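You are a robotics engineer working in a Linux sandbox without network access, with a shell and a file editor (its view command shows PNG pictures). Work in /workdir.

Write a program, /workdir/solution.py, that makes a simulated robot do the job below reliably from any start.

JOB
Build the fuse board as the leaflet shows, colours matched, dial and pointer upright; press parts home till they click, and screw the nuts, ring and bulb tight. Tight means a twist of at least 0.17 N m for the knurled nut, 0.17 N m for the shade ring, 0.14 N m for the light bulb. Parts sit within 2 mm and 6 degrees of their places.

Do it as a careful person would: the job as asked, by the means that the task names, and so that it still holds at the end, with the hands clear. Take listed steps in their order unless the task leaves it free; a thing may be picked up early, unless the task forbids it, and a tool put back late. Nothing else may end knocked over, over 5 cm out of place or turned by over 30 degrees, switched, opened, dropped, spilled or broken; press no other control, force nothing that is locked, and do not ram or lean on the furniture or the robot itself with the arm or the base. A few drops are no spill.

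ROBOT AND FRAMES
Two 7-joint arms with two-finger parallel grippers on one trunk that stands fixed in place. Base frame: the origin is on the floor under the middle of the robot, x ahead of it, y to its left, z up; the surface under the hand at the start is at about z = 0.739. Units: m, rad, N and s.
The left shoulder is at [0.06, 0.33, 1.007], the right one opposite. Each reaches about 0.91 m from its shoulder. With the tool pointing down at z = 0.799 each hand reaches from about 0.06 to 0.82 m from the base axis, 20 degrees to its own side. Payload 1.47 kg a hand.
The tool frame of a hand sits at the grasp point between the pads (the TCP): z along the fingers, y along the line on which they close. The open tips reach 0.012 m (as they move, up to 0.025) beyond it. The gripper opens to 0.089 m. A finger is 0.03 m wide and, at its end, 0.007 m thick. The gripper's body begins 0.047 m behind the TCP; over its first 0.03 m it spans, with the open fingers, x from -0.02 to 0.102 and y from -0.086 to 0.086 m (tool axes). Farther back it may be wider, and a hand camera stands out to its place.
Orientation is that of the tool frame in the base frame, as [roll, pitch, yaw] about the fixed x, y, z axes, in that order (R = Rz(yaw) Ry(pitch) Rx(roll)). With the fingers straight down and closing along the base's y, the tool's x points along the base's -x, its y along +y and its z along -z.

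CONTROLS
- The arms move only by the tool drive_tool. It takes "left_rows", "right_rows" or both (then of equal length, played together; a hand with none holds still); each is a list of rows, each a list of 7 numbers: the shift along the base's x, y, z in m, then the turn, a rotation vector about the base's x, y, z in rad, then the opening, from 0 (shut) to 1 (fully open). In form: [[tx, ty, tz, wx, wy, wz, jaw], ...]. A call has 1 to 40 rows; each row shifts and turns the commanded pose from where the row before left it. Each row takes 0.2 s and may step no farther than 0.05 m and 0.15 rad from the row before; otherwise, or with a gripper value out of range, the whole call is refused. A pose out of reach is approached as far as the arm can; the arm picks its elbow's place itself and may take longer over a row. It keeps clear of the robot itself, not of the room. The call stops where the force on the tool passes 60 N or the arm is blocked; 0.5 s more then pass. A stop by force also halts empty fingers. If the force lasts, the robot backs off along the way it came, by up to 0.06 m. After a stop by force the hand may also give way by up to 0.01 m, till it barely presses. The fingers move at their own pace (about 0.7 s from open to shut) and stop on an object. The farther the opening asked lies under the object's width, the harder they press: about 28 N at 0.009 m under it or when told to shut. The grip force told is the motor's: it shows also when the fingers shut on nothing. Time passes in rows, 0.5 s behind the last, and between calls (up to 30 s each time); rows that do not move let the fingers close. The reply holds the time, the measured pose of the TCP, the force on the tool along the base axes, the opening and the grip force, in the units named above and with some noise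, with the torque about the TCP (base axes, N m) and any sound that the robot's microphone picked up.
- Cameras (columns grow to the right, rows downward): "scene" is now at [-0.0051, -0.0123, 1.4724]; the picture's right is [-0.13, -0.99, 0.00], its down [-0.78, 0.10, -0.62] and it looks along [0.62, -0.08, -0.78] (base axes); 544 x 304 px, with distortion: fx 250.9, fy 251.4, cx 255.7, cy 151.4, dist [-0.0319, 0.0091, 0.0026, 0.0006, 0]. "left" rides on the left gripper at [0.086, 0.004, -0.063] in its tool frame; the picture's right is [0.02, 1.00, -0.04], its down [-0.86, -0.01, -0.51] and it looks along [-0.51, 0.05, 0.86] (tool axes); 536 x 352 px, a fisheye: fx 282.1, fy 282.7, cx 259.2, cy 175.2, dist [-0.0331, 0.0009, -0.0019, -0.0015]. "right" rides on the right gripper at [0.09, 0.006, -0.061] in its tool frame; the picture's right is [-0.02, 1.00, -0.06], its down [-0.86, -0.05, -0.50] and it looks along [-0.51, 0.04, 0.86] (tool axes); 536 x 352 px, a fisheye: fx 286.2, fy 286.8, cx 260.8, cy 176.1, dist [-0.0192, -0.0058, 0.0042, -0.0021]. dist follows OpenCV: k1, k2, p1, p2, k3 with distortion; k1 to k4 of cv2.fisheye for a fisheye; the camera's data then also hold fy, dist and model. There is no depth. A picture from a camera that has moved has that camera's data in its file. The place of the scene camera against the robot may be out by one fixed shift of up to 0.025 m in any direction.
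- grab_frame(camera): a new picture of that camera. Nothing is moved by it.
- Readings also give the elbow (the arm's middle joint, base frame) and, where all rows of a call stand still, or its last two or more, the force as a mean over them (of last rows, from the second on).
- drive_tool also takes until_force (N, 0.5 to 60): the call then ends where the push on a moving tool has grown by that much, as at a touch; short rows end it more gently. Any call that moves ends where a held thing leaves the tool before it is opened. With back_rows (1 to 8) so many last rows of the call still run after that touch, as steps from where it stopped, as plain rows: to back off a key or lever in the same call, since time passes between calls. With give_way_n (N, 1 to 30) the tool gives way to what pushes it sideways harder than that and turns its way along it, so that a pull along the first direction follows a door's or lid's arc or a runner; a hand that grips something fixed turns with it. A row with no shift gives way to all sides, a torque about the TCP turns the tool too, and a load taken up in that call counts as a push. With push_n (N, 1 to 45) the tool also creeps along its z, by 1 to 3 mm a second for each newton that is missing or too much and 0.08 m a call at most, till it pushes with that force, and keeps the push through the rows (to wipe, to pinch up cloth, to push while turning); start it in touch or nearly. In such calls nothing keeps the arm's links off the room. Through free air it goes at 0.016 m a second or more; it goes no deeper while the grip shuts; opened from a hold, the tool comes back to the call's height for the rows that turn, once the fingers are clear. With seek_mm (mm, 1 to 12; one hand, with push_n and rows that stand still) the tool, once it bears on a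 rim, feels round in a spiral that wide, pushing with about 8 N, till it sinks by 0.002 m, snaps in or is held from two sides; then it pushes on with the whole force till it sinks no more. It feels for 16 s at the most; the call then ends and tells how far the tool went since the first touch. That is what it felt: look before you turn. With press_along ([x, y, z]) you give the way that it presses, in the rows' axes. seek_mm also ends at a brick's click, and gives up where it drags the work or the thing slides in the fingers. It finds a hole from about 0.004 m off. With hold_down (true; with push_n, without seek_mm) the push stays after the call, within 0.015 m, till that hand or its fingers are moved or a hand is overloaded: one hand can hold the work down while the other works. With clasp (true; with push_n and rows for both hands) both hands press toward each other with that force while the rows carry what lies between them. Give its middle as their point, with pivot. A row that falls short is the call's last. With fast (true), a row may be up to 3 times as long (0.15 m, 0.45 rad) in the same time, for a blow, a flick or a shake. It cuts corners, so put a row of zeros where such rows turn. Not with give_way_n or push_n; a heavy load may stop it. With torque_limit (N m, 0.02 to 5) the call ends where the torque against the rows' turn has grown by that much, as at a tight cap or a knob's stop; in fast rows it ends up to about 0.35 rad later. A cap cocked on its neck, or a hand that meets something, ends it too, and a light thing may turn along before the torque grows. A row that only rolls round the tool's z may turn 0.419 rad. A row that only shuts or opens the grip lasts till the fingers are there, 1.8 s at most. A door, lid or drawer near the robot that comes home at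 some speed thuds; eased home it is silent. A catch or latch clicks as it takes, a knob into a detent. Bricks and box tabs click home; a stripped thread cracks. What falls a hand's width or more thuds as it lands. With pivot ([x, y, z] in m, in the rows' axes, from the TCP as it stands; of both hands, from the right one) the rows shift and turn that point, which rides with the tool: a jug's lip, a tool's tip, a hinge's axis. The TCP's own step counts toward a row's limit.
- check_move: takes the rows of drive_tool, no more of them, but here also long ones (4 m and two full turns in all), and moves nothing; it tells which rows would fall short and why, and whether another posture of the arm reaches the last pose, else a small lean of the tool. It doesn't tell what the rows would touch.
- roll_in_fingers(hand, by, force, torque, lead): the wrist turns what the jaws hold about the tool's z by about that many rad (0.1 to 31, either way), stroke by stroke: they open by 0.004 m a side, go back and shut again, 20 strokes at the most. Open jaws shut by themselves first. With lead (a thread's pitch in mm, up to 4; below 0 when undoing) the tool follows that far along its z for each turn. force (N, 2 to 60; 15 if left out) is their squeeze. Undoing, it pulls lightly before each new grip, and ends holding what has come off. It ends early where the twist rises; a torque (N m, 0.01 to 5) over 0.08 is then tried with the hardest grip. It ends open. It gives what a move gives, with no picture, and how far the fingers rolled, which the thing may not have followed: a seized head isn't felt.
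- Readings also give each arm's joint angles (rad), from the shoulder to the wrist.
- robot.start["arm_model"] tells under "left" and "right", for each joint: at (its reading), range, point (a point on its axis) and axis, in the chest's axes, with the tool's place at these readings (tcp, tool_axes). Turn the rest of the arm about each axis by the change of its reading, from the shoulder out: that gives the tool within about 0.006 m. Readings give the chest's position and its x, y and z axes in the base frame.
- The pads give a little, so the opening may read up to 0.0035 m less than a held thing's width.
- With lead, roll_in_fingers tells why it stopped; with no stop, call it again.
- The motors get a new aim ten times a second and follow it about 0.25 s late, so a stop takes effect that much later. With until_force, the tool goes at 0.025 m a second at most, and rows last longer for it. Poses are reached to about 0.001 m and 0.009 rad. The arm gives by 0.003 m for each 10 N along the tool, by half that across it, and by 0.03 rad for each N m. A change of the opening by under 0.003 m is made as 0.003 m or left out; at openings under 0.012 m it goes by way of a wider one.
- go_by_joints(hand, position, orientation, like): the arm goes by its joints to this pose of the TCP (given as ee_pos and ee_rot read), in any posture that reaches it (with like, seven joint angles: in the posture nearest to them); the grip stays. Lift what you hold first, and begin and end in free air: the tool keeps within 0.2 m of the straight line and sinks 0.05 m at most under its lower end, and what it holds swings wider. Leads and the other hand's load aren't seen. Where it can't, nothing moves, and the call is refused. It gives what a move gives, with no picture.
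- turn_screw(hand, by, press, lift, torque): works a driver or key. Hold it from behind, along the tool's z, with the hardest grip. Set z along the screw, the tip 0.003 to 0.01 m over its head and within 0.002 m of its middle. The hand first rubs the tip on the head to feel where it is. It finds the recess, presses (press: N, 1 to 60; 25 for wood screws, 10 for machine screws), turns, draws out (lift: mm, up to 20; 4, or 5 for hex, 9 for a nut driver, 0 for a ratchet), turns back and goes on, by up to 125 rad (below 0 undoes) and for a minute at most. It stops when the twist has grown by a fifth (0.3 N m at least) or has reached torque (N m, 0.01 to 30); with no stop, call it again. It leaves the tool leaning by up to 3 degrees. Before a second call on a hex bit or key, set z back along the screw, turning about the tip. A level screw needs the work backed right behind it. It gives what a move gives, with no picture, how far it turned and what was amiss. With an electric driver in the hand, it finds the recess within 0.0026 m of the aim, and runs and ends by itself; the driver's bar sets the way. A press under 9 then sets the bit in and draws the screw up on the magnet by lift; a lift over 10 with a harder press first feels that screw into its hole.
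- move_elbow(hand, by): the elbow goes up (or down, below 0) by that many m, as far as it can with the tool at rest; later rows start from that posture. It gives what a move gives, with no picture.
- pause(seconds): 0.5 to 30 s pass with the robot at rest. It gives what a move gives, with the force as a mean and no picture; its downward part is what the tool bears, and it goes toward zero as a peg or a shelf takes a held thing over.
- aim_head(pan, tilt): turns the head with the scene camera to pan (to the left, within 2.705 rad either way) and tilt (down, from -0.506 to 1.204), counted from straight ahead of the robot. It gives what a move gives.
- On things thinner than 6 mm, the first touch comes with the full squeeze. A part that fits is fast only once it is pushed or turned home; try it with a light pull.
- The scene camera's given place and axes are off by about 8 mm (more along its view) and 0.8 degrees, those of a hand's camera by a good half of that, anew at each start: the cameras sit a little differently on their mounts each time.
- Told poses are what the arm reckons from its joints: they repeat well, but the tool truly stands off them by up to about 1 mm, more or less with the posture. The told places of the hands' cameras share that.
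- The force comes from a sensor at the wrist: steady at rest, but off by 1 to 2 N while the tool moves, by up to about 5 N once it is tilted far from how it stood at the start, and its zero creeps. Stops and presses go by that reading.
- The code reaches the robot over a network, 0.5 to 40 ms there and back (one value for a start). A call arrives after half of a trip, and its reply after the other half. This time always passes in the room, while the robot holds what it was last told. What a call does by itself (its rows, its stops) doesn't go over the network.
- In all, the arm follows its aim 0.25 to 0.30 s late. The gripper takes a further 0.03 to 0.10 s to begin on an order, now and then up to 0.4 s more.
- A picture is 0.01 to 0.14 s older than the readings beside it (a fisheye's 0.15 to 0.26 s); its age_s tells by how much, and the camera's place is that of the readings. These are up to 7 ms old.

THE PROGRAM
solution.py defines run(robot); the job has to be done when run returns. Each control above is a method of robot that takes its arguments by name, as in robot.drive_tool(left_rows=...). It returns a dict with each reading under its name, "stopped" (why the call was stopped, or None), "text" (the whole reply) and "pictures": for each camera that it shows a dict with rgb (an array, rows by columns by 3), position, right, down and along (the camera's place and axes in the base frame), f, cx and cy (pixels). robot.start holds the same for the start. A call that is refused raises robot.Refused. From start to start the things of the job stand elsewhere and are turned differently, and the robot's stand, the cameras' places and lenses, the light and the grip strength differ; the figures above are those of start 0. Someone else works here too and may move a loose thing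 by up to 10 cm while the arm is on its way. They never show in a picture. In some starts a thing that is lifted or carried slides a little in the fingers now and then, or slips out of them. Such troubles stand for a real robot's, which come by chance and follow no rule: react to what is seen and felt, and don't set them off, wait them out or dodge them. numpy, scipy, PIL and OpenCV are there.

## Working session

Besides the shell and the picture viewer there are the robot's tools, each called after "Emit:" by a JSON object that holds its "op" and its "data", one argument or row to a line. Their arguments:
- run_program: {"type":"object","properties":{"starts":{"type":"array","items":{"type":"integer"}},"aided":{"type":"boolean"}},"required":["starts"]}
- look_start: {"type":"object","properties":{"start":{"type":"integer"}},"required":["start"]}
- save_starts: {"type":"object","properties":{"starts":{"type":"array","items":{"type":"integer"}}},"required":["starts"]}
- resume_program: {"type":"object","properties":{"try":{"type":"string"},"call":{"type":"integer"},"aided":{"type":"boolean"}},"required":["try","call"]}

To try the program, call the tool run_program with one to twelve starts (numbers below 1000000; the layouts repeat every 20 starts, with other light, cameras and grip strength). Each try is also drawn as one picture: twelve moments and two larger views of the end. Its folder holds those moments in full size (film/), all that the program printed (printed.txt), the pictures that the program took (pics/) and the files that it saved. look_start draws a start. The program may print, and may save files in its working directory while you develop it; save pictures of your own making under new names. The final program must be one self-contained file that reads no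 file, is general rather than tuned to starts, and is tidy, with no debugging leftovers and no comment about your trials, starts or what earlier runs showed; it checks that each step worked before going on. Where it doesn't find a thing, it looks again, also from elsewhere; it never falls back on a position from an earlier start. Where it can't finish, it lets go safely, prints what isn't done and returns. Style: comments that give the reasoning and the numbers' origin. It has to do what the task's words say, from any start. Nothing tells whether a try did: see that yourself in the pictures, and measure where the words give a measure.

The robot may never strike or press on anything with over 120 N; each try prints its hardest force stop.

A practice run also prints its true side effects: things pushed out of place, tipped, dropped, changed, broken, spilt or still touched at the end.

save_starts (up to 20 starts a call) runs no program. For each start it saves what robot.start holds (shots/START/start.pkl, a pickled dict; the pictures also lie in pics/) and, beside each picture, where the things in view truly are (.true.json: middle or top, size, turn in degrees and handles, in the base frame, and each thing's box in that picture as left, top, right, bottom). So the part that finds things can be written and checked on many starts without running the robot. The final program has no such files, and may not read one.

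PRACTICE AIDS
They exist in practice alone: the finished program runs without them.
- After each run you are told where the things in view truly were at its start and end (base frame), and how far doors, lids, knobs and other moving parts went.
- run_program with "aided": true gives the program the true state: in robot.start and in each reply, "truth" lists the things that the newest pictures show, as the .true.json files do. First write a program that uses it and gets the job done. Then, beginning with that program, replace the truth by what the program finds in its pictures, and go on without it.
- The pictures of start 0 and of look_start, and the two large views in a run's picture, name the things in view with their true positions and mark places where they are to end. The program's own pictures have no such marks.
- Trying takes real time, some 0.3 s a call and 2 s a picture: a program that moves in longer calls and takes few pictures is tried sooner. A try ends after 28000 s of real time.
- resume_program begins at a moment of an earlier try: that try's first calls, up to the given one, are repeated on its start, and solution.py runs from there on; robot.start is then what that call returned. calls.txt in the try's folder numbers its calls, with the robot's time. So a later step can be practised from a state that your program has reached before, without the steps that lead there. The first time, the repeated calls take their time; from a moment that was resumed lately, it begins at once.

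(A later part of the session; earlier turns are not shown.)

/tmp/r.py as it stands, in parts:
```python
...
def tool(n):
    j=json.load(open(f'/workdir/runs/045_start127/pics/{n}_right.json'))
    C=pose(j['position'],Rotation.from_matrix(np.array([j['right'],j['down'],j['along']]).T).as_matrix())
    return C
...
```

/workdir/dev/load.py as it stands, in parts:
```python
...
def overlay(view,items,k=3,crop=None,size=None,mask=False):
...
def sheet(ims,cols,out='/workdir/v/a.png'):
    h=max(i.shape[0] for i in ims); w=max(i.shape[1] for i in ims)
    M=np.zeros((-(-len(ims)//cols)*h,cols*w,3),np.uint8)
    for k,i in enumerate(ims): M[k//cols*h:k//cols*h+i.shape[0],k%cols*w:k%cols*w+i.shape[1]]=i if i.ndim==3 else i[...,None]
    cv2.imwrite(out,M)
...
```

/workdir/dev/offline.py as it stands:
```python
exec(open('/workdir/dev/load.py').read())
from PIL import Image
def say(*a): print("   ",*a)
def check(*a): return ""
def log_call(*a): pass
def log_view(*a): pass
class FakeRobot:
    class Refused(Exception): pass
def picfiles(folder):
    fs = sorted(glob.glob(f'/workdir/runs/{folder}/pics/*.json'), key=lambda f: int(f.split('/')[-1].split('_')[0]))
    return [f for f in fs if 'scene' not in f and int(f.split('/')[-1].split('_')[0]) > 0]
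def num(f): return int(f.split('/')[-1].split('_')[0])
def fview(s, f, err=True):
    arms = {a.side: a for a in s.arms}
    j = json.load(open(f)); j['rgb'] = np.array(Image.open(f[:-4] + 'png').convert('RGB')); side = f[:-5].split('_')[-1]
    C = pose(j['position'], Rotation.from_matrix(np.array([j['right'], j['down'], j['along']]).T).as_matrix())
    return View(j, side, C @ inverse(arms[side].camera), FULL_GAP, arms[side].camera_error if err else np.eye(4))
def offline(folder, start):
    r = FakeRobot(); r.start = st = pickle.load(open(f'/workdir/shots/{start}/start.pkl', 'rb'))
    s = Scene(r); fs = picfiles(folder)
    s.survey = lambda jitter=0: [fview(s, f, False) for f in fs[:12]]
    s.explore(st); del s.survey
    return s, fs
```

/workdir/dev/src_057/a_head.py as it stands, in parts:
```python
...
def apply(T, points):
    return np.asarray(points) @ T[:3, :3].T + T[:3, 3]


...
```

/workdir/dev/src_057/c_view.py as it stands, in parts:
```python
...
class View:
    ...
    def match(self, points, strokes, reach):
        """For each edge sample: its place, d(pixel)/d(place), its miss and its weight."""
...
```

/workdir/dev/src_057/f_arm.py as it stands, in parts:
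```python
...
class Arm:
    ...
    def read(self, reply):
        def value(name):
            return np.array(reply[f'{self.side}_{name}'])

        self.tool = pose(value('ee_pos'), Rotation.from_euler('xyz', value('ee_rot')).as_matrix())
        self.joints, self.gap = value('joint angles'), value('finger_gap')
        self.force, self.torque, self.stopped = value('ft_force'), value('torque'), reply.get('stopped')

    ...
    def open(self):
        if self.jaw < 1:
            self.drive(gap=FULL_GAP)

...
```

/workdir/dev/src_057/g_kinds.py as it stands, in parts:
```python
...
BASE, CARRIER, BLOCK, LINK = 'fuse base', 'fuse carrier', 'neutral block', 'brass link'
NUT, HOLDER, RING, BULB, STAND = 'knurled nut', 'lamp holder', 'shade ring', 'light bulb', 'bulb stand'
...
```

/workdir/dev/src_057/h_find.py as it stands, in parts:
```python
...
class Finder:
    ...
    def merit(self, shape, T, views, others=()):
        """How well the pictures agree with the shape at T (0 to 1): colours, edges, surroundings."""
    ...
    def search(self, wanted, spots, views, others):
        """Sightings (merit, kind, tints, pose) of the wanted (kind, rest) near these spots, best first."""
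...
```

View /workdir/v/a.png

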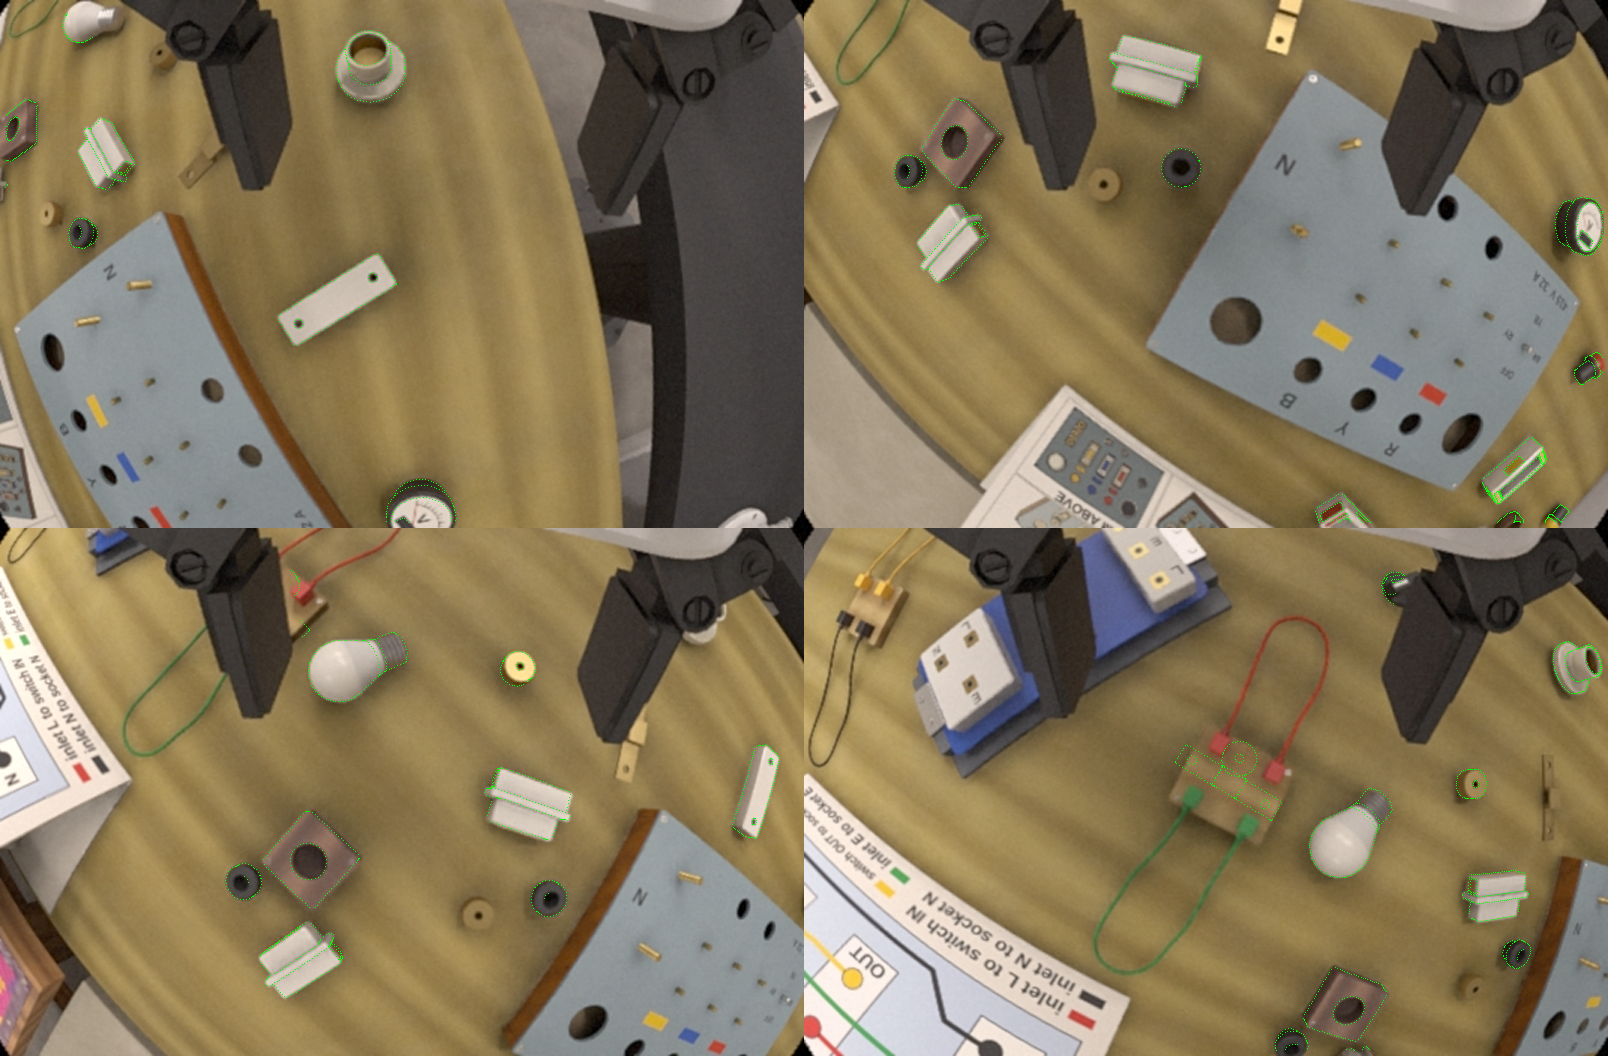

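```bash
cd /workdir && cat src/c_view.py; grep -n "def draw_nut" -A14 src/b_shapes.py; grep -n "def draw_link" -A16 src/b_shapes.py; sed -n 1,135p src/b_shapes.py
```

```text
# ---------------------------------------------------------------------------------------------
# Pictures, and fitting a drawing to them.

FULL_GAP = 0.089


def fingertip(gap):
    """How far the tips reach beyond the TCP: they ride on 55 mm links, 12 mm open, 25 mm at most."""
    return np.sqrt(0.055 ** 2 - (gap / 2 - 0.009) ** 2) - 0.030


def sample(image, pixels):
    """Bilinear values at an array of (column, row); zero outside the picture."""
    flat = pixels.reshape(-1, 2).astype('f4')
    grid = np.zeros((len(flat) // 256 + 1, 256, 2), 'f4')
    grid.reshape(-1, 2)[:len(flat)] = flat
    values = cv2.remap(image, grid, None, cv2.INTER_LINEAR).reshape(-1, *image.shape[2:])
    return values[:len(flat)].reshape(pixels.shape[:-1] + image.shape[2:])


class View:
    """One picture of a hand's camera, with the camera's pose and its fisheye lens."""

    def __init__(self, data, side, tool, gap, error):
        self.rgb, self.side, self.tool, self.gap = data['rgb'], side, tool, gap
        axes = np.array([data['right'], data['down'], data['along']]).T
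        self.told = pose(data['position'], Rotation.from_matrix(axes).as_matrix())
        self.focal, self.centre = np.array([data['f'], data['fy']]), np.array([data['cx'], data['cy']])
        self.dist = data['dist']
        # Redness, yellowness and brightness, as logarithms: shade then changes only the last.
        logs = np.log(cv2.GaussianBlur(self.rgb.astype('f4'), (0, 0), 0.8) + 6)
        self.tones = cv2.transform(logs, np.array([[1, -1, 0], [0, 1, -1], [1 / 3, 1 / 3, 1 / 3]]))
        self.lens = np.zeros(self.rgb.shape[:2], 'u1')
        self.lens[3:-3, 3:-3] = 255
        # The corners lie outside the lens's circle and are black.
        labels = cv2.connectedComponents((self.rgb.max(2) < 9).astype('u1'))[1]
        corners = np.isin(labels, labels[[0, 0, -1, -1], [0, -1, 0, -1]]) & (labels > 0)
        rows, columns = np.indices(labels.shape)
        corners &= np.hypot(columns - self.centre[0], rows - self.centre[1]) > 0.85 * data['f']
        self.lens[cv2.dilate(corners.astype('u1'), np.ones((13, 13))) > 0] = 0
        self.correct(error)

    def correct(self, error):
        """Takes the camera's error on its mount into account, and masks the fingers."""
        self.pose, self.valid = self.told @ error, self.lens.copy()
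        self.eye = self.pose[:3, 3]
        # Sections of a finger: distance from its tip, inner and outer face, half width (mm).
        sections = ((0, 0, 7, 15), (40, 0, 17, 15), (42, 2, 24, 16), (75, -3, 42, 20))
        for side, pair in itertools.product((-1, 1), (sections[:2], sections[2:])):
            corners = [(s * half * MM, side * (self.gap / 2 + y * MM), fingertip(self.gap) - back * MM)
                       for back, *faces, half in pair for y in faces for s in (-1, 0, 1)]
            outline = cv2.convexHull(self.project(apply(self.tool, corners)).round().astype('i4'))
            cv2.polylines(cv2.fillConvexPoly(self.valid, outline, 0), [outline], True, 0, 10)

    def project(self, points):
        p, k = (np.asarray(points) - self.eye) @ self.pose[:3, :3], self.dist
        r = np.hypot(p[..., 0], p[..., 1]) + 1e-12
        t = np.arctan2(r, p[..., 2])
        s = np.minimum(t * t, 1.5)
        gain = t * (1 + s * (k[0] + s * (k[1] + s * (k[2] + s * k[3])))) / r
        return p[..., :2] * gain[..., None] * self.focal + self.centre

    def shows(self, pixels):
        return sample(self.valid, pixels) == 255

    def outline(self, shape, T, others=()):
        """The visible edge samples, as points and short strokes along the edges."""
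        points, strokes = shape.edges_seen(apply(inverse(T), self.eye))
        points, strokes = apply(T, points), strokes @ T[:3, :3].T
        keep = self.shows(self.project(points)) & ~self.hidden(points, others)
        return points[keep], strokes[keep]

    def hidden(self, points, others):
        hit = np.zeros(len(points), bool)
        for shape, T in others:
            local, eye = apply(inverse(T), points), apply(inverse(T), self.eye)
            miss = np.linalg.norm(cross(unit(eye - local), shape.middle - local), axis=1)
            near = miss < shape.radius
            if near.any():
                hit[near] |= shape.hides(local[near], eye)
        return hit

    def nearest_edges(self, pixels, normals, reach):
        """How far along each normal the likeliest edge lies (pixels), and how plain it is (0..1)."""
        steps = np.arange(-np.ceil(reach) - 2, np.ceil(reach) + 2.1, 0.5)
        line = pixels[:, None] + steps[:, None] * normals[:, None]
        aside = normals[:, None, ::-1] * (1, -1)
        colour = sample(self.rgb, np.array([line - aside, line, line + aside])).mean(0, dtype='f4')
        rise = np.linalg.norm(colour[:, 4:] + colour[:, 3:-1] - colour[:, 1:-3] - colour[:, :-4], axis=2)
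        before, here, after = rise[:, :-2], rise[:, 1:-1], rise[:, 2:]
        steps, rows = steps[3:-3], np.arange(len(pixels))
        merit = np.sqrt(here) * (here > before) * (here >= after) * np.exp(-(steps / reach) ** 2)
        best = merit.argmax(1)
        a, b, c = before[rows, best], here[rows, best], after[rows, best]
        offset = steps[best] + 0.25 * (c - a) / np.maximum(2 * b - a - c, 1e-3)
        return offset.clip(-reach - 1, reach + 1), (merit[rows, best] > 0) * b ** 2 / (b ** 2 + 25 ** 2)

    def agreement(self, shape, T, others=()):
        """The share of the shape's visible edges that lie on edges of the picture."""
        points, strokes = self.outline(shape, T, others)
        pixels = self.project(points)
        ways = self.project(points + strokes) - pixels
        miss, plain = self.nearest_edges(pixels, unit(ways)[:, ::-1] * (1, -1), 2.5)
        lengths = np.linalg.norm(ways, axis=1)
        allowed = 1 + 0.5 * MM * self.focal[0] / np.linalg.norm(points - self.eye, axis=1)
        return lengths @ (plain * np.exp(-(miss / allowed) ** 2)) / max(lengths.sum(), 20)

    def match(self, points, strokes, reach):
        """For each edge sample: its place, d(pixel)/d(place), its miss and its weight."""
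        pixels = self.project(points)
        way = self.project(points + strokes) - pixels
        normals = unit(way)[:, ::-1] * (1, -1)
        miss, plain = self.nearest_edges(pixels, normals, reach)
        slope = dot(self.project(points[:, None] + 1e-5 * np.eye(3)) - pixels[:, None], normals[:, None])
        weight = plain * np.minimum(np.linalg.norm(way, axis=1), 4) / (1 + (miss / (0.4 * reach)) ** 2) ** 2
        return points, slope / 1e-5, miss, weight


def solve(rows, misses, weights, prior):
    """Weighted least squares, with a pull of each unknown towards zero."""
    A, b, w = np.vstack(rows), np.concatenate(misses), np.concatenate(weights)
    return np.linalg.solve((A.T * w) @ A + np.diag(prior), (A.T * w) @ b)


FLAT = np.eye(6)[[0, 1, 5]]
UPRIGHT = np.eye(6)[[0, 1, 2, 5]]
FREE = np.eye(6)


def fit(shape, T, views, freedom=FLAT, reaches=(6, 4, 3, 2, 2), others=()):
    """Moves the shape, along the given rows of (shift, spin), till its edges lie on the pictures'."""
    for reach in reaches:
        middle = apply(T, shape.middle)
        world, slope, miss, weight = zip(*[v.match(*v.outline(shape, T, others), reach) for v in views])
        rows = [np.c_[s, cross(p - middle, s)] @ freedom.T for p, s in zip(world, slope)]
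        # The weak pull keeps still what the pictures can't tell, such as a round part's spin.
        step = solve(rows, miss, weight, freedom ** 2 @ np.repeat([1e5, 100], 3)) @ freedom
        T = pose(middle + step[:3]) @ turn(step[3:]) @ pose(-middle) @ T
    return T


def finger_edges(tool, gap, grown=0.0):
    """Edge samples of the fingers' ends; the lines (mm) count from the pad's face and the tip."""
    lines = np.array([((-12, 0, -0.95), (12, 0, -0.95), Z), ((-15, 0.2, -20), (-15, 0.2, -2), -Y),
                      ((15, 2.5, -1.2), (15, 6, -1.2), Z), ((15, 7.4, -11), (15, 7.4, -1), Y)])
    rows = np.array([((point + grown * out) * MM + (0, gap / 2, fingertip(gap)), unit(b - a) * MM)
                     for a, b, out in lines for point in spread(a, b, 1.5)])
    rows = np.vstack([rows, rows * (1, -1, 1)])
    return apply(tool, rows[:, 0]), rows[:, 1] @ tool[:3, :3].T


def rough_camera_error(views):
    """The shift of a camera that puts the fingers where the mean of its pictures is dark."""
    view, brightness = views[0], np.mean([v.tones[..., 2] for v in views], 0)
    view.correct(np.eye(4))
    shifts = np.mgrid[-14:15:2, -14:15:2, -24:25:3].reshape(3, -1).T * MM
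    moved = shifts[:, None] @ view.pose[:3, :3].T
    outside, inside = (sample(brightness, view.project(finger_edges(view.tool, view.gap, grown)[0] - moved))
                       for grown in (1.5, -1.5))
    return pose(shifts[((outside - inside) * (inside * outside > 0)).sum(1).argmax()])


def calibrate(T, scale, views, errors):
    """Fits the board's pose and size together with each camera's error on its mount.

    The fingers tie each camera to its tool; the arm's way between the pictures gives the size.
    """
    sides, drawing = list(errors), draw_board()
    for reach in (12, 10, 8, 6, 5, 4, 3, 2, 2, 2):
        shape, rows, misses, weights = drawing.scaled(scale), [], [], []
        for view in views:
            view.correct(errors[view.side])
            for on_board, edges in enumerate((finger_edges(view.tool, view.gap), view.outline(shape, T))):
                points, slope, miss, weight = view.match(*edges, reach)
                arm, axes = points - T[:3, 3], view.pose[:3, :3]
                mount = np.c_[slope @ axes, cross(points - view.eye, slope) @ axes]
                rows.append(np.hstack([on_board * np.c_[slope, cross(arm, slope)[:, 2], dot(arm, slope)],
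                                       *[-mount * (side == view.side) for side in sides]]))
                misses.append(miss)
                weights.append(weight)
        # The mounts are told to about 5 mm and half a degree.
        rows.append(np.eye(17)[5:])
        misses.append(-np.concatenate([np.r_[E[:3, 3], turn_of(E)] for E in errors.values()]))
        weights.append(np.tile(np.repeat([5 * MM, 0.5 * DEG], 3), 2) ** -2.0 * 5 * reach ** 2)
        step = solve(rows, misses, weights, np.full(17, 100.0))
        T, scale = nudged(T, step[:3], step[3] * Z), scale * (1 + step[4])
        for side, s in zip(sides, step[5:].reshape(2, 6)):
            errors[side] = errors[side] @ pose(s[:3]) @ turn(s[3:])
    for view in views:
        view.correct(errors[view.side])
    return T, scale
250:def draw_nut():
251-    s = Shape(2).turned([(7.9, 0), (7.9, 4)], BRASS).hole((0, 0, 0), 3.1, -1)
252-    return s.turned([(12.2, 4), (12.3, 16.8), (11.7, 17.7)], BRASS).hole((0, 0, 17.7), 3.1)
253-
254-
255-def draw_holder():
256-    s = Shape().turned([(17, 0), (17, 9)], WHITE).turned([(27, 9), (27, 17.2), (26.3, 18)], WHITE)
257-    return s.turned([(16.1, 18), (16, 47)], WHITE).hole((0, 0, 47), 13.7)
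258-
259-
260-def draw_ring():
261-    return Shape(2).turned([(21.2, 0), (21.3, 15.6)], BROWN).bore(16.7, 15.6, BROWN)
262-
263-
264-def draw_bulb():
241:def draw_link():
242-    s = Shape()
243-    for side in (-1, 1):
244-        s.box(16, 32, 0, 2.6, BRASS, y=26 * side)
245-        s.hole((0, 32 * side, 2.6), 3.3).hole((0, 32 * side, 0), 3.3, -1)
246-        s.box(16, 2, 0, 10, BRASS, y=9 * side)
247-    return s.box(16, 20, 10, 11.8, BRASS)
248-
249-
250-def draw_nut():
251-    s = Shape(2).turned([(7.9, 0), (7.9, 4)], BRASS).hole((0, 0, 0), 3.1, -1)
252-    return s.turned([(12.2, 4), (12.3, 16.8), (11.7, 17.7)], BRASS).hole((0, 0, 17.7), 3.1)
253-
254-
255-def draw_holder():
256-    s = Shape().turned([(17, 0), (17, 9)], WHITE).turned([(27, 9), (27, 17.2), (26.3, 18)], WHITE)
257-    return s.turned([(16.1, 18), (16, 47)], WHITE).hole((0, 0, 47), 13.7)


# ---------------------------------------------------------------------------------------------
# Drawings of the parts, measured in close-up pictures. z is up as the part sits on the board,
# y points to the board's top edge, and the origin is in the middle of the underside.

WHITE, BLACK, BRASS, BROWN, STEEL, TIMBER, TINT, PANEL, ANY = range(9)


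class Shape:
    """A union of convex pieces, with samples of its edges (to fit) and skin (to compare colours).

    An edge sample is: point, tangent, the normals of both faces, radius of its rounding, length,
    weight when it is no outline, piece. A skin sample is: point, normal, area, paint, piece.
    """

    def __init__(self, step=2.5):
        self.step, self.edges, self.skin, self.hulls, self.corners = step, [], [], [], []

    def _add(self, table, points, *columns):
        columns = [np.broadcast_to(c, (len(points), np.shape(c)[-1] if np.ndim(c) else 1))
                   for c in (*columns, len(self.hulls) - 1)]
        table.append(np.hstack([points, *columns]))

    def _line(self, a, b, n1, n2, radius, weight):
        points = spread(a, b, self.step)
        length = np.linalg.norm(b - a) / len(points)
        self._add(self.edges, points, unit(b - a), n1, n2, radius, length, weight)

    def _rim(self, middle, r, n1, n2, weight):
        out = circle(max(10, int(2 * np.pi * r / self.step)))
        self._add(self.edges, middle + r * out, cross(Z, out), n1[0] * out + n1[1] * Z,
                  n2[0] * out + n2[1] * Z, 0, 2 * np.pi * r / len(out), weight)

    def _face(self, middle, u, v, normal, paint):
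        step = 1.4 * self.step
        points = (middle + spread(-u, u, step)[:, None] + spread(-v, v, step)).reshape(-1, 3)
        self._add(self.skin, points, normal, 4 * np.linalg.norm(cross(u, v)) / len(points), paint)

    def _paint(self, inside, paint):
        for samples in self.skin:
            samples[inside(samples[:, :3]), 7] = paint

    def box(self, width, length, z0, z1, paint, radius=0.0, y=0.0):
        middle, half = np.array([0, y, (z0 + z1) / 2]), np.array([width, length, z1 - z0]) / 2
        normals = np.vstack([np.eye(3), -np.eye(3)])
        self.hulls.append(np.c_[normals, normals @ middle + np.r_[half, half]])
        self.corners.append(middle + half * list(itertools.product((-1, 1), repeat=3)))
        for a, b, c in ((X, Y, Z), (Y, Z, X), (Z, X, Y)):
            for s in (-1, 1):
                self._face(middle + s * a * half, b * half, c * half, s * a, paint)
                for t in (-1, 1):
                    at, way = middle + (s * b + t * c) * (half - radius), a * (half - radius)
                    self._line(at - way, at + way, s * b, t * c, radius, 0)
        return self

    def turned(self, profile, paint, at=(0, 0), marks=()):
        """A convex body of revolution from (radius, z) pairs; marks are rims that always show."""
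        at, out = np.array([*at, 0.0]), circle(16)
        p = np.array([(0, profile[0][1]), *profile, (0, profile[-1][1])], float)
        normals = unit(np.diff(p, axis=0))[:, ::-1] * (1, -1)
        planes = [np.c_[n[0] * out + n[1] * Z, np.full(16, n @ q)] for n, q in zip(normals, p)]
        self.hulls.append(np.unique(np.vstack(planes).round(6), axis=0))
        self.hulls[-1][:, 3] += self.hulls[-1][:, :3] @ at
        self.corners.append(np.vstack([at + r * circle(24) + z * Z for r, z in profile]))
        for i, (r, z) in enumerate(profile):
            self._rim(at + z * Z, r, normals[i], normals[i + 1], i in marks)
        for a, b, n in zip(p, p[1:], normals):
            rings = spread(a, b, self.step)
            length, way = np.linalg.norm(b - a) / len(rings), unit(b - a)
            for r, z in rings:
                out = circle(max(4, int(np.pi * r / self.step)))
                self._add(self.skin, at + r * out + z * Z, n[0] * out + n[1] * Z,
                          2 * np.pi * r * length / len(out), paint)
                if n[0] > 0.01:
                    out, sides = circle(72)[::2], n[0] * circle(72)[1::2] + n[1] * Z
                    self._add(self.edges, at + r * out + z * Z, way[0] * out + way[1] * Z,
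                              sides, np.roll(sides, 1, 0), 0, length, 0)
        return self

    def label(self, middle, size, normal, paint):
        """A painted rectangle on the last piece."""
        middle, half = np.array(middle, float), np.array(size) / 2
        u, v = np.diag(half)[half > 0]
        self.skin = [s[(np.abs(s[:, :3] - middle) > half + 0.5).any(1)] for s in self.skin]
        self._face(middle, u, v, normal, paint)
        for a, b in ((u, v), (-u, v), (v, u), (-v, u)):
            self._line(middle + a - b, middle + a + b, normal, normal, 0, 1)
        return self

    def hole(self, middle, r, facing=1, weight=1, paint=ANY):
        """The mouth of a bore along z in the last piece; with no weight only its near rim counts."""
        middle = np.array(middle, float)
        self._paint(lambda p: np.linalg.norm((p - middle) * (1, 1, 50), axis=1) < r, paint)
        self._rim(middle, r, (0, facing), (0, facing) if weight else (-0.95, 0.3 * facing), weight)
        return self

    def bore(self, r, top, paint):
        """A wide hole right through the last piece: its far wall shows down to the ground."""
        self.hole((0, 0, top), r).hole((0, 0, 0), r, -1)._rim(0 * Z, r, (-1, -0.1), (-1, -0.1), 1)
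        for z in np.array([0.2, 0.5, 0.8]) * top:
            self._add(self.skin, r * circle(24) + z * Z, -circle(24), np.pi * r * top / 36, paint)
        return self

    def scaled(self, factor):
        """A copy in metres, ready for use."""
        new, k = Shape(), factor * MM
        new.edges, new.skin = np.vstack(self.edges), np.vstack(self.skin)
        new.edges[:, [0, 1, 2, 12, 13]] *= k
        new.skin[:, [0, 1, 2, 6]] *= k, k, k, k * k
        new.hulls = np.vstack(self.hulls) * (1, 1, 1, k)
        new.first_plane = np.cumsum([0] + [len(h) for h in self.hulls[:-1]])
        new.corners = [c * k for c in self.corners]
        new.outer = np.vstack(new.corners)
        new.middle = new.outer[:, 2].max() / 2 * Z
        new.radius = np.linalg.norm(new.outer - new.middle, axis=1).max()
        return new

    def join(self, other, T):
        """Adds the pieces of another scaled shape, which sits at T."""
        for name, vectors in (('edges', (3, 6, 9)), ('skin', (3,))):
            samples = getattr(other, name).copy()
            samples[:, :3], samples[:, -1] = apply(T, samples[:, :3]), samples[:, -1] + len(self.corners)
            for i in vectors:
                samples[:, i:i + 3] = samples[:, i:i + 3] @ T[:3, :3].T
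            setattr(self, name, np.vstack([getattr(self, name), samples]))
        normals = other.hulls[:, :3] @ T[:3, :3].T
        self.first_plane = np.r_[self.first_plane, other.first_plane + len(self.hulls)]
        self.hulls = np.vstack([self.hulls, np.c_[normals, other.hulls[:, 3] + normals @ T[:3, 3]]])
        self.corners += [apply(T, corners) for corners in other.corners]

    def hides(self, points, eye, piece=None):
        """Which points have a piece, other than their own, between them and the eye."""
        normals, offsets = self.hulls[:, :3].astype('f4'), self.hulls[:, 3].astype('f4') - 0.25 * MM
        here = normals @ points.T.astype('f4') - offsets[:, None]
```

```bash
cd /workdir && cat > /tmp/a.py <<'EOF'
exec(open('/workdir/dev/offline.py').read())
say=lambda *a:None
ex=Finder.examine
def examine(self,kind,T,views,others):
    r=ex(self,kind,T,views,others)
    if kind.name in (NUT,LINK): L.append((kind.name,round(r[0],2),self.terms.round(2),apply(r[3],kind.shape.middle).round(3),len(views)))
    return r
L=[];Finder.examine=examine
s,fs=offline('058_start142',142)
for n in (NUT,LINK):
    for i,l in enumerate(x for x in L if x[0]==n): print(i,l)
EOF
time python3 /tmp/a.py
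```

```text
0 ('knurled nut', np.float64(0.56), array([0.5 , 0.62, 0.99]), array([ 0.595, -0.289,  0.747]), 3)
1 ('knurled nut', np.float64(0.54), array([0.77, 0.51, 0.77]), array([ 0.769, -0.833,  0.747]), 1)
2 ('knurled nut', np.float64(0.21), array([0.24, 0.2 , 0.96]), array([ 0.567, -0.169,  0.747]), 3)
3 ('knurled nut', np.float64(0.47), array([0.62, 0.45, 0.81]), array([ 0.73 , -0.861,  0.747]), 1)
4 ('knurled nut', np.float64(0.19), array([0.34, 0.14, 0.73]), array([0.585, 0.226, 0.747]), 3)
5 ('knurled nut', np.float64(0.32), array([0.58, 0.25, 0.66]), array([0.657, 0.461, 0.747]), 2)
6 ('knurled nut', np.float64(0.33), array([0.45, 0.31, 0.81]), array([ 0.782, -0.027,  0.747]), 3)
7 ('knurled nut', np.float64(0.29), array([0.49, 0.39, 0.46]), array([0.643, 0.336, 0.747]), 3)
8 ('knurled nut', np.float64(0.3), array([0.56, 0.14, 0.86]), array([0.654, 0.251, 0.747]), 1)
9 ('knurled nut', np.float64(0.41), array([0.79, 0.25, 0.73]), array([ 0.689, -0.466,  0.747]), 1)
10 ('knurled nut', np.float64(0.21), array([0.3 , 0.2 , 0.75]), array([0.762, 0.037, 0.747]), 3)
11 ('knurled nut', np.float64(0.48), array([0.71, 0.41, 0.79]), array([ 0.727, -0.839,  0.747]), 1)
12 ('knurled nut', np.float64(0.18), array([0.24, 0.22, 0.61]), array([0.587, 0.359, 0.747]), 3)
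13 ('knurled nut', np.float64(0.29), array([0.64, 0.27, 0.43]), array([0.657, 0.431, 0.747]), 2)
14 ('knurled nut', np.float64(0.27), array([0.5 , 0.3 , 0.51]), array([0.564, 0.342, 0.747]), 3)
15 ('knurled nut', np.float64(0.35), array([0.65, 0.11, 0.97]), array([ 0.709, -0.457,  0.747]), 1)
16 ('knurled nut', np.float64(0.4), array([0.25, 0.53, 1.  ]), array([ 0.738, -0.167,  0.747]), 3)
17 ('knurled nut', np.float64(0.32), array([0.46, 0.31, 0.74]), array([ 0.689, -0.445,  0.747]), 2)
18 ('knurled nut', np.float64(0.36), array([0.08, 0.63, 0.9 ]), array([ 0.863, -0.3  ,  0.747]), 2)
19 ('knurled nut', np.float64(0.17), array([0.24, 0.19, 0.64]), array([0.689, 0.24 , 0.747]), 2)
20 ('knurled nut', np.float64(0.39), array([0.73, 0.25, 0.73]), array([ 0.707, -0.485,  0.747]), 1)
21 ('knurled nut', np.float64(0.17), array([0.24, 0.21, 0.6 ]), array([0.61 , 0.361, 0.747]), 3)
22 ('knurled nut', np.float64(0.19), array([0.28, 0.21, 0.64]), array([0.746, 0.079, 0.747]), 3)
23 ('knurled nut', np.float64(0.35), array([0.79, 0.16, 0.67]), array([ 0.682, -0.458,  0.747]), 1)
0 ('brass link', np.float64(0.23), array([0.38, 0.15, 0.83]), array([0.559, 0.216, 0.744]), 3)
1 ('brass link', np.float64(0.52), array([0.6 , 0.58, 0.8 ]), array([ 0.776, -0.885,  0.744]), 1)
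2 ('brass link', np.float64(0.21), array([0.34, 0.15, 0.84]), array([0.587, 0.225, 0.744]), 3)
3 ('brass link', np.float64(0.45), array([0.62, 0.39, 0.85]), array([ 0.754, -0.839,  0.744]), 1)
4 ('brass link', np.float64(0.43), array([0.63, 0.38, 0.8 ]), array([ 0.726, -0.838,  0.744]), 1)
5 ('brass link', np.float64(0.41), array([0.77, 0.19, 0.84]), array([ 0.707, -0.463,  0.744]), 1)
6 ('brass link', np.float64(0.32), array([0.54, 0.19, 0.87]), array([ 0.688, -0.458,  0.744]), 1)
7 ('brass link', np.float64(0.23), array([0.36, 0.18, 0.79]), array([0.642, 0.244, 0.744]), 3)
8 ('brass link', np.float64(0.27), array([0.55, 0.23, 0.56]), array([0.651, 0.439, 0.744]), 2)
9 ('brass link', np.float64(0.36), array([0.38, 0.39, 0.9 ]), array([ 0.791, -0.848,  0.744]), 1)
10 ('brass link', np.float64(0.31), array([0.26, 0.35, 0.99]), array([ 0.559, -0.177,  0.744]), 3)
11 ('brass link', np.float64(0.18), array([0.23, 0.2 , 0.74]), array([ 0.776, -0.02 ,  0.744]), 3)
12 ('brass link', np.float64(0.2), array([0.34, 0.21, 0.56]), array([0.669, 0.4  , 0.744]), 3)
13 ('brass link', np.float64(0.44), array([0.68, 0.34, 0.84]), array([ 0.74 , -0.839,  0.744]), 1)
14 ('brass link', np.float64(0.22), array([0.29, 0.29, 0.6 ]), array([0.614, 0.356, 0.744]), 3)
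15 ('brass link', np.float64(0.26), array([0.53, 0.22, 0.53]), array([0.644, 0.449, 0.744]), 2)
16 ('brass link', np.float64(0.2), array([0.31, 0.19, 0.71]), array([0.563, 0.362, 0.744]), 3)
17 ('brass link', np.float64(0.28), array([0.49, 0.16, 0.87]), array([0.679, 0.241, 0.744]), 1)
18 ('brass link', np.float64(0.12), array([0.14, 0.16, 0.67]), array([0.753, 0.043, 0.744]), 3)
19 ('brass link', np.float64(0.21), array([0.26, 0.26, 0.66]), array([0.723, 0.417, 0.744]), 2)
20 ('brass link', np.float64(0.13), array([0.15, 0.18, 0.66]), array([0.742, 0.077, 0.744]), 3)
21 ('brass link', np.float64(0.16), array([0.28, 0.12, 0.7 ]), array([ 0.714, -0.093,  0.744]), 2)
22 ('brass link', np.float64(0.15), array([0.33, 0.06, 0.71]), array([ 0.686, -0.105,  0.744]), 2)
23 ('brass link', np.float64(0.33), array([0.62, 0.2 , 0.73]), array([ 0.699, -0.442,  0.744]), 1)
real	0m20.865s
user	0m20.643s
sys	0m0.206s
```

```bash
cd /workdir && ls runs | sed 's/_start.*//' | uniq -c | tr '\n' ' '; cat > /tmp/c.py <<'EOF'
import glob,re,collections,numpy as np
D=collections.defaultdict(list)
for f in sorted(glob.glob('/workdir/runs/0[345]*/printed.txt')):
    L=open(f).read().split('\n')
    for i,l in enumerate(L):
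        m=re.match(r'\s+confirm ([a-z ]+) (\d\.\d+) \[([^\]]*)\] rivals \[(.*?)\] moved \[([^\]]*)\]',l)
        if m:
            mv=np.linalg.norm(np.fromstring(m[5],sep=' '))
            D[m[1]].append((float(m[2]),*np.fromstring(m[3],sep=' '),mv,f.split('/')[-2],i))
for k,v in D.items():
    a=np.array([x[:5] for x in v if x[4]<5 and x[0]>0.33])
    print(k,len(a),'merit',np.percentile(a[:,0],[0,2,10,50]).round(2),'col',np.percentile(a[:,1],[0,2,10,50]).round(2),'edge',np.percentile(a[:,2],[0,2,10,50]).round(2),'gr',np.percentile(a[:,3],[0,2,10,50]).round(2))
    print('     ',[(x[5],x[6],round(x[2],2).item()) for x in v if x[4]<5 and x[0]>0.33 and x[2]<0.36])
EOF
python3 /tmp/c.py
cat > /tmp/a.py <<'EOF'
exec(open('/workdir/dev/offline.py').read())
say0=say; say=lambda *a:None
s,fs=offline('058_start142',142)
say=say0
k=s.kinds[NUT]
for f in fs:
    if num(f) in (956,965,968,971,979,982,985,997,1046,1049,1057,1060,1063,1066,1069,1078,1081,1135,1184,1190,1193,1204,1279):
        v=fview(s,f); out=[]
        for r in s.finder.search([(k,r) for r in range(4)],[np.r_[v.tool[:2,3],s.bench.top]],[v],[])[:2]:
            s.finder.merit(k.shape,r[3],[v]); out.append((round(r[0],2).item(),s.finder.terms.round(2),r[3][:2,3].round(3)))
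        print(num(f),out)
EOF
python3 /tmp/a.py
```

```text
      1 002       1 003       2 005       1 006       2 007      10 008      10 009       2 010       4 011       1 012       1 013       1 014       1 015       1 016       6 017       6 018       1 019       1 020       1 021       1 022       1 023       1 024       1 025       1 026       1 027       1 028       1 029      10 030       1 031       1 032       1 033       1 034       1 035       1 036       1 037       4 038       1 039      10 040      10 041       2 042      12 043      12 044      10 045       1 046       1 047       1 048       1 049       1 050       1 051       1 053       1 054       1 055       1 056      10 057      10 058 cable bush 132 merit [0.63 0.7  0.76 0.88] col [0.83 0.87 0.92 0.96] edge [0.52 0.66 0.71 0.82] gr [0.7  0.8  0.91 1.  ]
      []
pilot lamp 398 merit [0.34 0.42 0.56 0.69] col [0.18 0.32 0.45 0.7 ] edge [0.3  0.34 0.53 0.73] gr [0.65 0.82 0.89 0.99]
      [('030_start21', 201, 0.33), ('030_start21', 253, 0.33), ('040_start20', 384, 0.35), ('040_start35', 337, 0.3), ('040_start36', 326, 0.34), ('040_start38', 260, 0.33), ('041_start62', 292, 0.34), ('041_start70', 267, 0.32), ('043_start80', 377, 0.32), ('043_start83', 300, 0.35), ('044_start100', 228, 0.32), ('044_start100', 403, 0.34), ('044_start102', 268, 0.35), ('044_start108', 215, 0.33), ('044_start112', 317, 0.35)]
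selector knob 73 merit [0.62 0.67 0.71 0.78] col [0.65 0.7  0.76 0.84] edge [0.54 0.57 0.61 0.75] gr [0.94 0.95 0.99 1.  ]
      []
voltmeter 79 merit [0.5  0.69 0.72 0.83] col [0.74 0.79 0.87 0.92] edge [0.35 0.68 0.72 0.79] gr [0.76 0.78 0.81 0.98]
      [('030_start31', 466, 0.35)]
fuse base 223 merit [0.53 0.6  0.69 0.8 ] col [0.56 0.63 0.72 0.87] edge [0.63 0.69 0.74 0.79] gr [0.58 0.69 0.83 0.97]
      []
fuse carrier 462 merit [0.45 0.51 0.65 0.78] col [0.61 0.69 0.81 0.95] edge [0.32 0.45 0.6  0.7 ] gr [0.49 0.66 0.82 0.99]
      [('041_start63', 707, 0.32)]
neutral block 61 merit [0.81 0.83 0.88 0.92] col [0.84 0.88 0.95 0.97] edge [0.83 0.84 0.85 0.9 ] gr [0.85 0.85 0.94 0.99]
      []
brass link 55 merit [0.66 0.68 0.74 0.85] col [0.45 0.5  0.76 0.9 ] edge [0.57 0.59 0.71 0.83] gr [0.93 0.93 0.99 1.  ]
      []
knurled nut 193 merit [0.36 0.4  0.49 0.69] col [0.1  0.18 0.5  0.82] edge [0.21 0.33 0.47 0.65] gr [0.53 0.61 0.92 0.99]
      [('030_start28', 1460, 0.32), ('040_start20', 1516, 0.21), ('040_start53', 1529, 0.31), ('040_start53', 1533, 0.33), ('044_start102', 1218, 0.33)]
lamp holder 61 merit [0.83 0.83 0.85 0.88] col [0.91 0.92 0.94 0.97] edge [0.73 0.74 0.77 0.82] gr [0.92 0.96 0.98 1.  ]
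      []
shade ring 82 merit [0.35 0.37 0.41 0.56] col [0.29 0.37 0.44 0.61] edge [0.21 0.24 0.35 0.62] gr [0.55 0.6  0.65 0.96]
      [('039_start49', 414, 0.22), ('039_start49', 542, 0.35), ('039_start49', 672, 0.35), ('040_start38', 1544, 0.33), ('041_start62', 1305, 0.21), ('041_start62', 1697, 0.35), ('041_start62', 1898, 0.29), ('043_start81', 1214, 0.34), ('043_start81', 1345, 0.25), ('043_start93', 1281, 0.34), ('044_start113', 1227, 0.32)]
light bulb 122 merit [0.4  0.45 0.65 0.77] col [0.78 0.82 0.91 0.95] edge [0.19 0.24 0.54 0.65] gr [0.65 0.7  0.79 0.99]
      [('030_start26', 1818, 0.33), ('030_start32', 1503, 0.24), ('040_start34', 1553, 0.21), ('040_start53', 2092, 0.28), ('041_start71', 1670, 0.19), ('043_start94', 1566, 0.24), ('044_start113', 1429, 0.26), ('044_start98', 1743, 0.32), ('044_start99', 1672, 0.25)]
956 [(0.47, array([0.88, 0.43, 0.59]), array([ 0.726, -0.46 ])), (0.4, array([0.69, 0.23, 0.84]), array([ 0.697, -0.485]))]
965 [(0.38, array([0.64, 0.28, 0.77]), array([ 0.722, -0.475])), (0.36, array([0.7 , 0.22, 0.7 ]), array([ 0.701, -0.461]))]
968 [(0.43, array([0.8 , 0.25, 0.75]), array([ 0.695, -0.464])), (0.38, array([0.78, 0.2 , 0.72]), array([ 0.691, -0.477]))]
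971 [(0.44, array([0.83, 0.27, 0.73]), array([ 0.692, -0.478])), (0.41, array([0.82, 0.23, 0.7 ]), array([ 0.695, -0.459]))]
979 [(0.42, array([0.8 , 0.21, 0.81]), array([ 0.692, -0.472])), (0.41, array([0.83, 0.23, 0.71]), array([ 0.695, -0.459]))]
982 [(0.47, array([0.86, 0.31, 0.72]), array([ 0.678, -0.459])), (0.44, array([0.89, 0.18, 0.8 ]), array([ 0.685, -0.459]))]
985 [(0.45, array([0.8 , 0.31, 0.75]), array([ 0.692, -0.459])), (0.39, array([0.81, 0.24, 0.64]), array([ 0.695, -0.46 ]))]
997 [(0.44, array([0.81, 0.32, 0.69]), array([ 0.688, -0.477])), (0.42, array([0.8 , 0.25, 0.73]), array([ 0.69 , -0.465]))]
1046 [(0.5, array([0.78, 0.39, 0.81]), array([ 0.739, -0.456])), (0.45, array([0.9 , 0.31, 0.63]), array([ 0.731, -0.459]))]
1049 [(0.4, array([0.77, 0.29, 0.65]), array([ 0.69 , -0.469])), (0.4, array([0.68, 0.22, 0.89]), array([ 0.703, -0.429]))]
1057 [(0.4, array([0.81, 0.31, 0.6 ]), array([ 0.687, -0.468])), (0.39, array([0.83, 0.27, 0.59]), array([ 0.687, -0.461]))]
1060 [(0.41, array([0.82, 0.28, 0.65]), array([ 0.695, -0.461])), (0.38, array([0.71, 0.19, 0.83]), array([ 0.731, -0.457]))]
1063 [(0.42, array([0.84, 0.2 , 0.77]), array([ 0.686, -0.474])), (0.4, array([0.81, 0.27, 0.64]), array([ 0.691, -0.46 ]))]
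1066 [(0.38, array([0.77, 0.38, 0.47]), array([ 0.692, -0.459])), (0.36, array([0.67, 0.29, 0.65]), array([ 0.686, -0.446]))]
1069 [(0.42, array([0.82, 0.26, 0.71]), array([ 0.691, -0.465])), (0.42, array([0.84, 0.24, 0.7 ]), array([ 0.68 , -0.456]))]
1078 [(0.38, array([0.78, 0.31, 0.55]), array([ 0.688, -0.464])), (0.37, array([0.79, 0.3 , 0.51]), array([ 0.693, -0.455]))]
1081 [(0.32, array([0.55, 0.25, 0.73]), array([ 0.684, -0.418])), (0.32, array([0.58, 0.28, 0.64]), array([ 0.673, -0.425]))]
1135 [(0.41, array([0.82, 0.27, 0.64]), array([ 0.687, -0.461])), (0.4, array([0.82, 0.26, 0.64]), array([ 0.685, -0.452]))]
1184 [(0.41, array([0.82, 0.21, 0.74]), array([ 0.687, -0.448])), (0.4, array([0.76, 0.28, 0.69]), array([ 0.687, -0.459]))]
1190 [(0.42, array([0.95, 0.3 , 0.51]), array([ 0.716, -0.46 ])), (0.41, array([0.92, 0.26, 0.55]), array([ 0.733, -0.457]))]
1193 [(0.46, array([0.86, 0.3 , 0.73]), array([ 0.718, -0.459])), (0.45, array([0.89, 0.28, 0.69]), array([ 0.733, -0.453]))]
1204 [(0.45, array([0.93, 0.33, 0.59]), array([ 0.714, -0.456])), (0.43, array([0.93, 0.29, 0.58]), array([ 0.733, -0.456]))]
1279 [(0.43, array([0.72, 0.28, 0.82]), array([ 0.697, -0.484])), (0.43, array([0.67, 0.35, 0.77]), array([ 0.706, -0.478]))]
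```

```bash
cd /workdir && cat > /tmp/b.py <<'EOF'
exec(open('/workdir/dev/offline.py').read())
say0=say; say=lambda *a:None
s,fs=offline('058_start143',143)
print(s.board[:3,3], s.scale)
for f in fs:
    if num(f)>560:
        v=fview(s,f); print(num(f), v.side[0], v.tool[:3,3].round(3), end=' | ')
EOF
python3 /tmp/b.py; sed -n '1,3p' runs/058_start143/calls.txt | cut -c1-300
```

```text
[0.5868 0.082  0.735 ] 1.0335800520054281
570 l [0.745 0.297 0.855] | 576 l [0.746 0.297 0.776] | 580 l [0.567 0.086 0.896] | 593 l [0.567 0.084 0.866] | 612 l [0.539 0.383 0.839] | 630 r [0.295 0.072 0.866] | 636 r [0.293 0.072 0.786] | 640 r [0.574 0.141 0.92 ] | 666 r [0.294 0.073 0.866] | 672 r [0.295 0.075 0.786] | 676 r [0.574 0.142 0.92 ] | 687 r [0.574 0.142 0.901] | 709 r [0.261 0.289 0.844] | 724 r [0.35  0.103 0.84 ] | 741 r [0.295 0.076 0.866] | 747 r [0.295 0.075 0.786] | 751 r [0.558 0.03  0.92 ] | 762 r [0.558 0.029 0.901] | 783 l [0.702 0.464 0.847] | 786 l [0.705 0.472 0.843] | 805 r [0.352 0.103 0.844] | 821 r [0.295 0.076 0.866] | 827 r [0.295 0.075 0.785] | 837 l [0.293 0.12  0.901] | 840 l [0.327 0.128 0.936] | 844 l [0.382 0.469 0.961] | 847 l [0.37  0.272 0.948] | 850 l [0.292 0.103 0.948] | 853 l [0.655 0.115 0.948] | 856 l [0.673 0.221 0.961] | 859 l [0.651 0.509 0.961] | 864 r [ 0.349 -0.46   0.943] | 867 r [ 0.342 -0.323  0.953] | 870 r [ 0.456 -0.114  0.953] | 873 r [ 0.71  -0.14   0.953] | 876 r [ 0.73  -0.336  0.952] | 879 r [ 0.698 -0.466  0.953] | 884 r [ 0.814 -0.536  0.85 ] | 893 r [ 0.784 -0.568  0.893] | 897 r [ 0.746 -0.514  0.879] | 901 r [ 0.877 -0.412  0.822] | 904 r [ 0.862 -0.444  0.824] | 907 r [ 0.859 -0.419  0.861] | 919 r [ 0.883 -0.459  0.893] | 922 r [ 0.854 -0.448  0.923] | 926 r [ 0.846 -0.54   0.847] | 936 l [0.395 0.485 0.951] | 939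 l [0.325 0.275 0.961] | 942 l [0.363 0.042 0.95 ] | 945 l [0.646 0.089 0.957] | 948 l [0.706 0.311 0.961] | 951 l [0.661 0.435 0.963] | 956 r [ 0.292 -0.509  0.943] | 959 r [ 0.346 -0.346  0.94 ] | 962 r [ 0.326 -0.101  0.943] | 965 r [ 0.659 -0.088  0.943] | 968 r [ 0.741 -0.3    0.953] | 971 r [ 0.721 -0.485  0.953] | 976 r [ 0.851 -0.514  0.852] | 984 r [ 0.852 -0.515  0.852] | 987 r [ 0.855 -0.522  0.848] | 990 r [ 0.851 -0.548  0.847] | 994 r [ 0.818 -0.523  0.822] | 997 r [ 0.833 -0.545  0.872] | 1000 r [ 0.847 -0.602  0.847] | 1008 r [ 0.847 -0.602  0.848] | 1016 r [ 0.847 -0.601  0.847] | 1027 l [0.305 0.43  0.961] | 1030 l [0.371 0.257 0.95 ] | 1033 l [0.299 0.164 0.95 ] | 1037 l [0.677 0.045 0.961] | 1040 l [0.691 0.235 0.961] | 1043 l [0.631 0.516 0.949] | 1048 r [ 0.331 -0.552  0.953] | 1051 r [ 0.347 -0.306  0.949] | 1054 r [ 0.32  -0.131  0.94 ] | 1057 r [ 0.658 -0.102  0.953] | 1060 r [ 0.747 -0.314  0.953] | 1063 r [ 0.686 -0.512  0.953] | 1068 r [ 0.819 -0.588  0.833] | 1071 r [ 0.799 -0.569  0.902] | 1074 r [ 0.842 -0.615  0.857] | 1081 r [ 0.842 -0.615  0.857] | 1084 r [ 0.847 -0.601  0.847] | 1092 r [ 0.848 -0.602  0.847] | 1100 r [ 0.848 -0.619  0.848] | 1109 l [0.416 0.446 0.961] | 1112 l [0.348 0.299 0.961] | 1116 l [0.332 0.149 0.947] | 1119 l [0.658 0.185 0.948] | 1122 l [0.658 0.311 0.961] | 1125 l [0.654 0.444 0.947] | 1132 r [ 0.323 -0.414  0.953] | 1135 r [ 0.352 -0.256  0.943] | 1138 r [ 0.305 -0.103  0.952] | 1141 r [ 0.608 -0.013  0.942] | 1144 r [ 0.729 -0.287  0.953] | 1147 r [ 0.684 -0.493  0.953] | 1151 r [ 0.82  -0.535  0.833] | 1154 r [ 0.815 -0.563  0.962] | 1157 r [ 0.848 -0.571  0.849] | 1161 r [ 0.834 -0.586  0.833] | 1164 r [ 0.807 -0.557  0.861] | 1167 r [ 0.811 -0.53   0.861] | 1181 r [ 0.827 -0.562  0.893] | 1184 r [ 0.776 -0.578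  0.869] | 1 3.3 s go_by_joints
2 5.9 s go_by_joints
3 9.2 s go_by_joints
```

```bash
cd /workdir && cat > /tmp/b.py <<'EOF'
exec(open('/workdir/dev/offline.py').read())
say0=say; say=lambda *a:None
s,fs=offline('058_start143',143)
F={num(f):f for f in fs}
ims=[overlay(fview(s,F[n]),[],crop=(np.array([0.597,0.059,0.815]),0.08),size=380) for n in (853,873,945,1037,1141)]
ims+=[overlay(fview(s,F[n]),[],crop=(np.array([0.84,-0.57,0.75]),0.12),size=380) for n in (879,884,1000)]
sheet(ims,4)
EOF
python3 /tmp/b.py; sed -n '826,838p' runs/058_start143/calls.txt | cut -c1-300
```

```text
826 1191.0 s drive_tool
827 1192.4 s drive_tool
828 1193.8 s drive_tool
829 1195.2 s drive_tool
830 1196.9 s go_by_joints
831 1197.7 s drive_tool
832 1197.7 s grab_frame
833 1202.0 s go_by_joints
834 1203.0 s go_by_joints
835 1203.8 s drive_tool
836 1203.8 s grab_frame
837 1207.4 s drive_tool
838 1211.2 s go_by_joints
```

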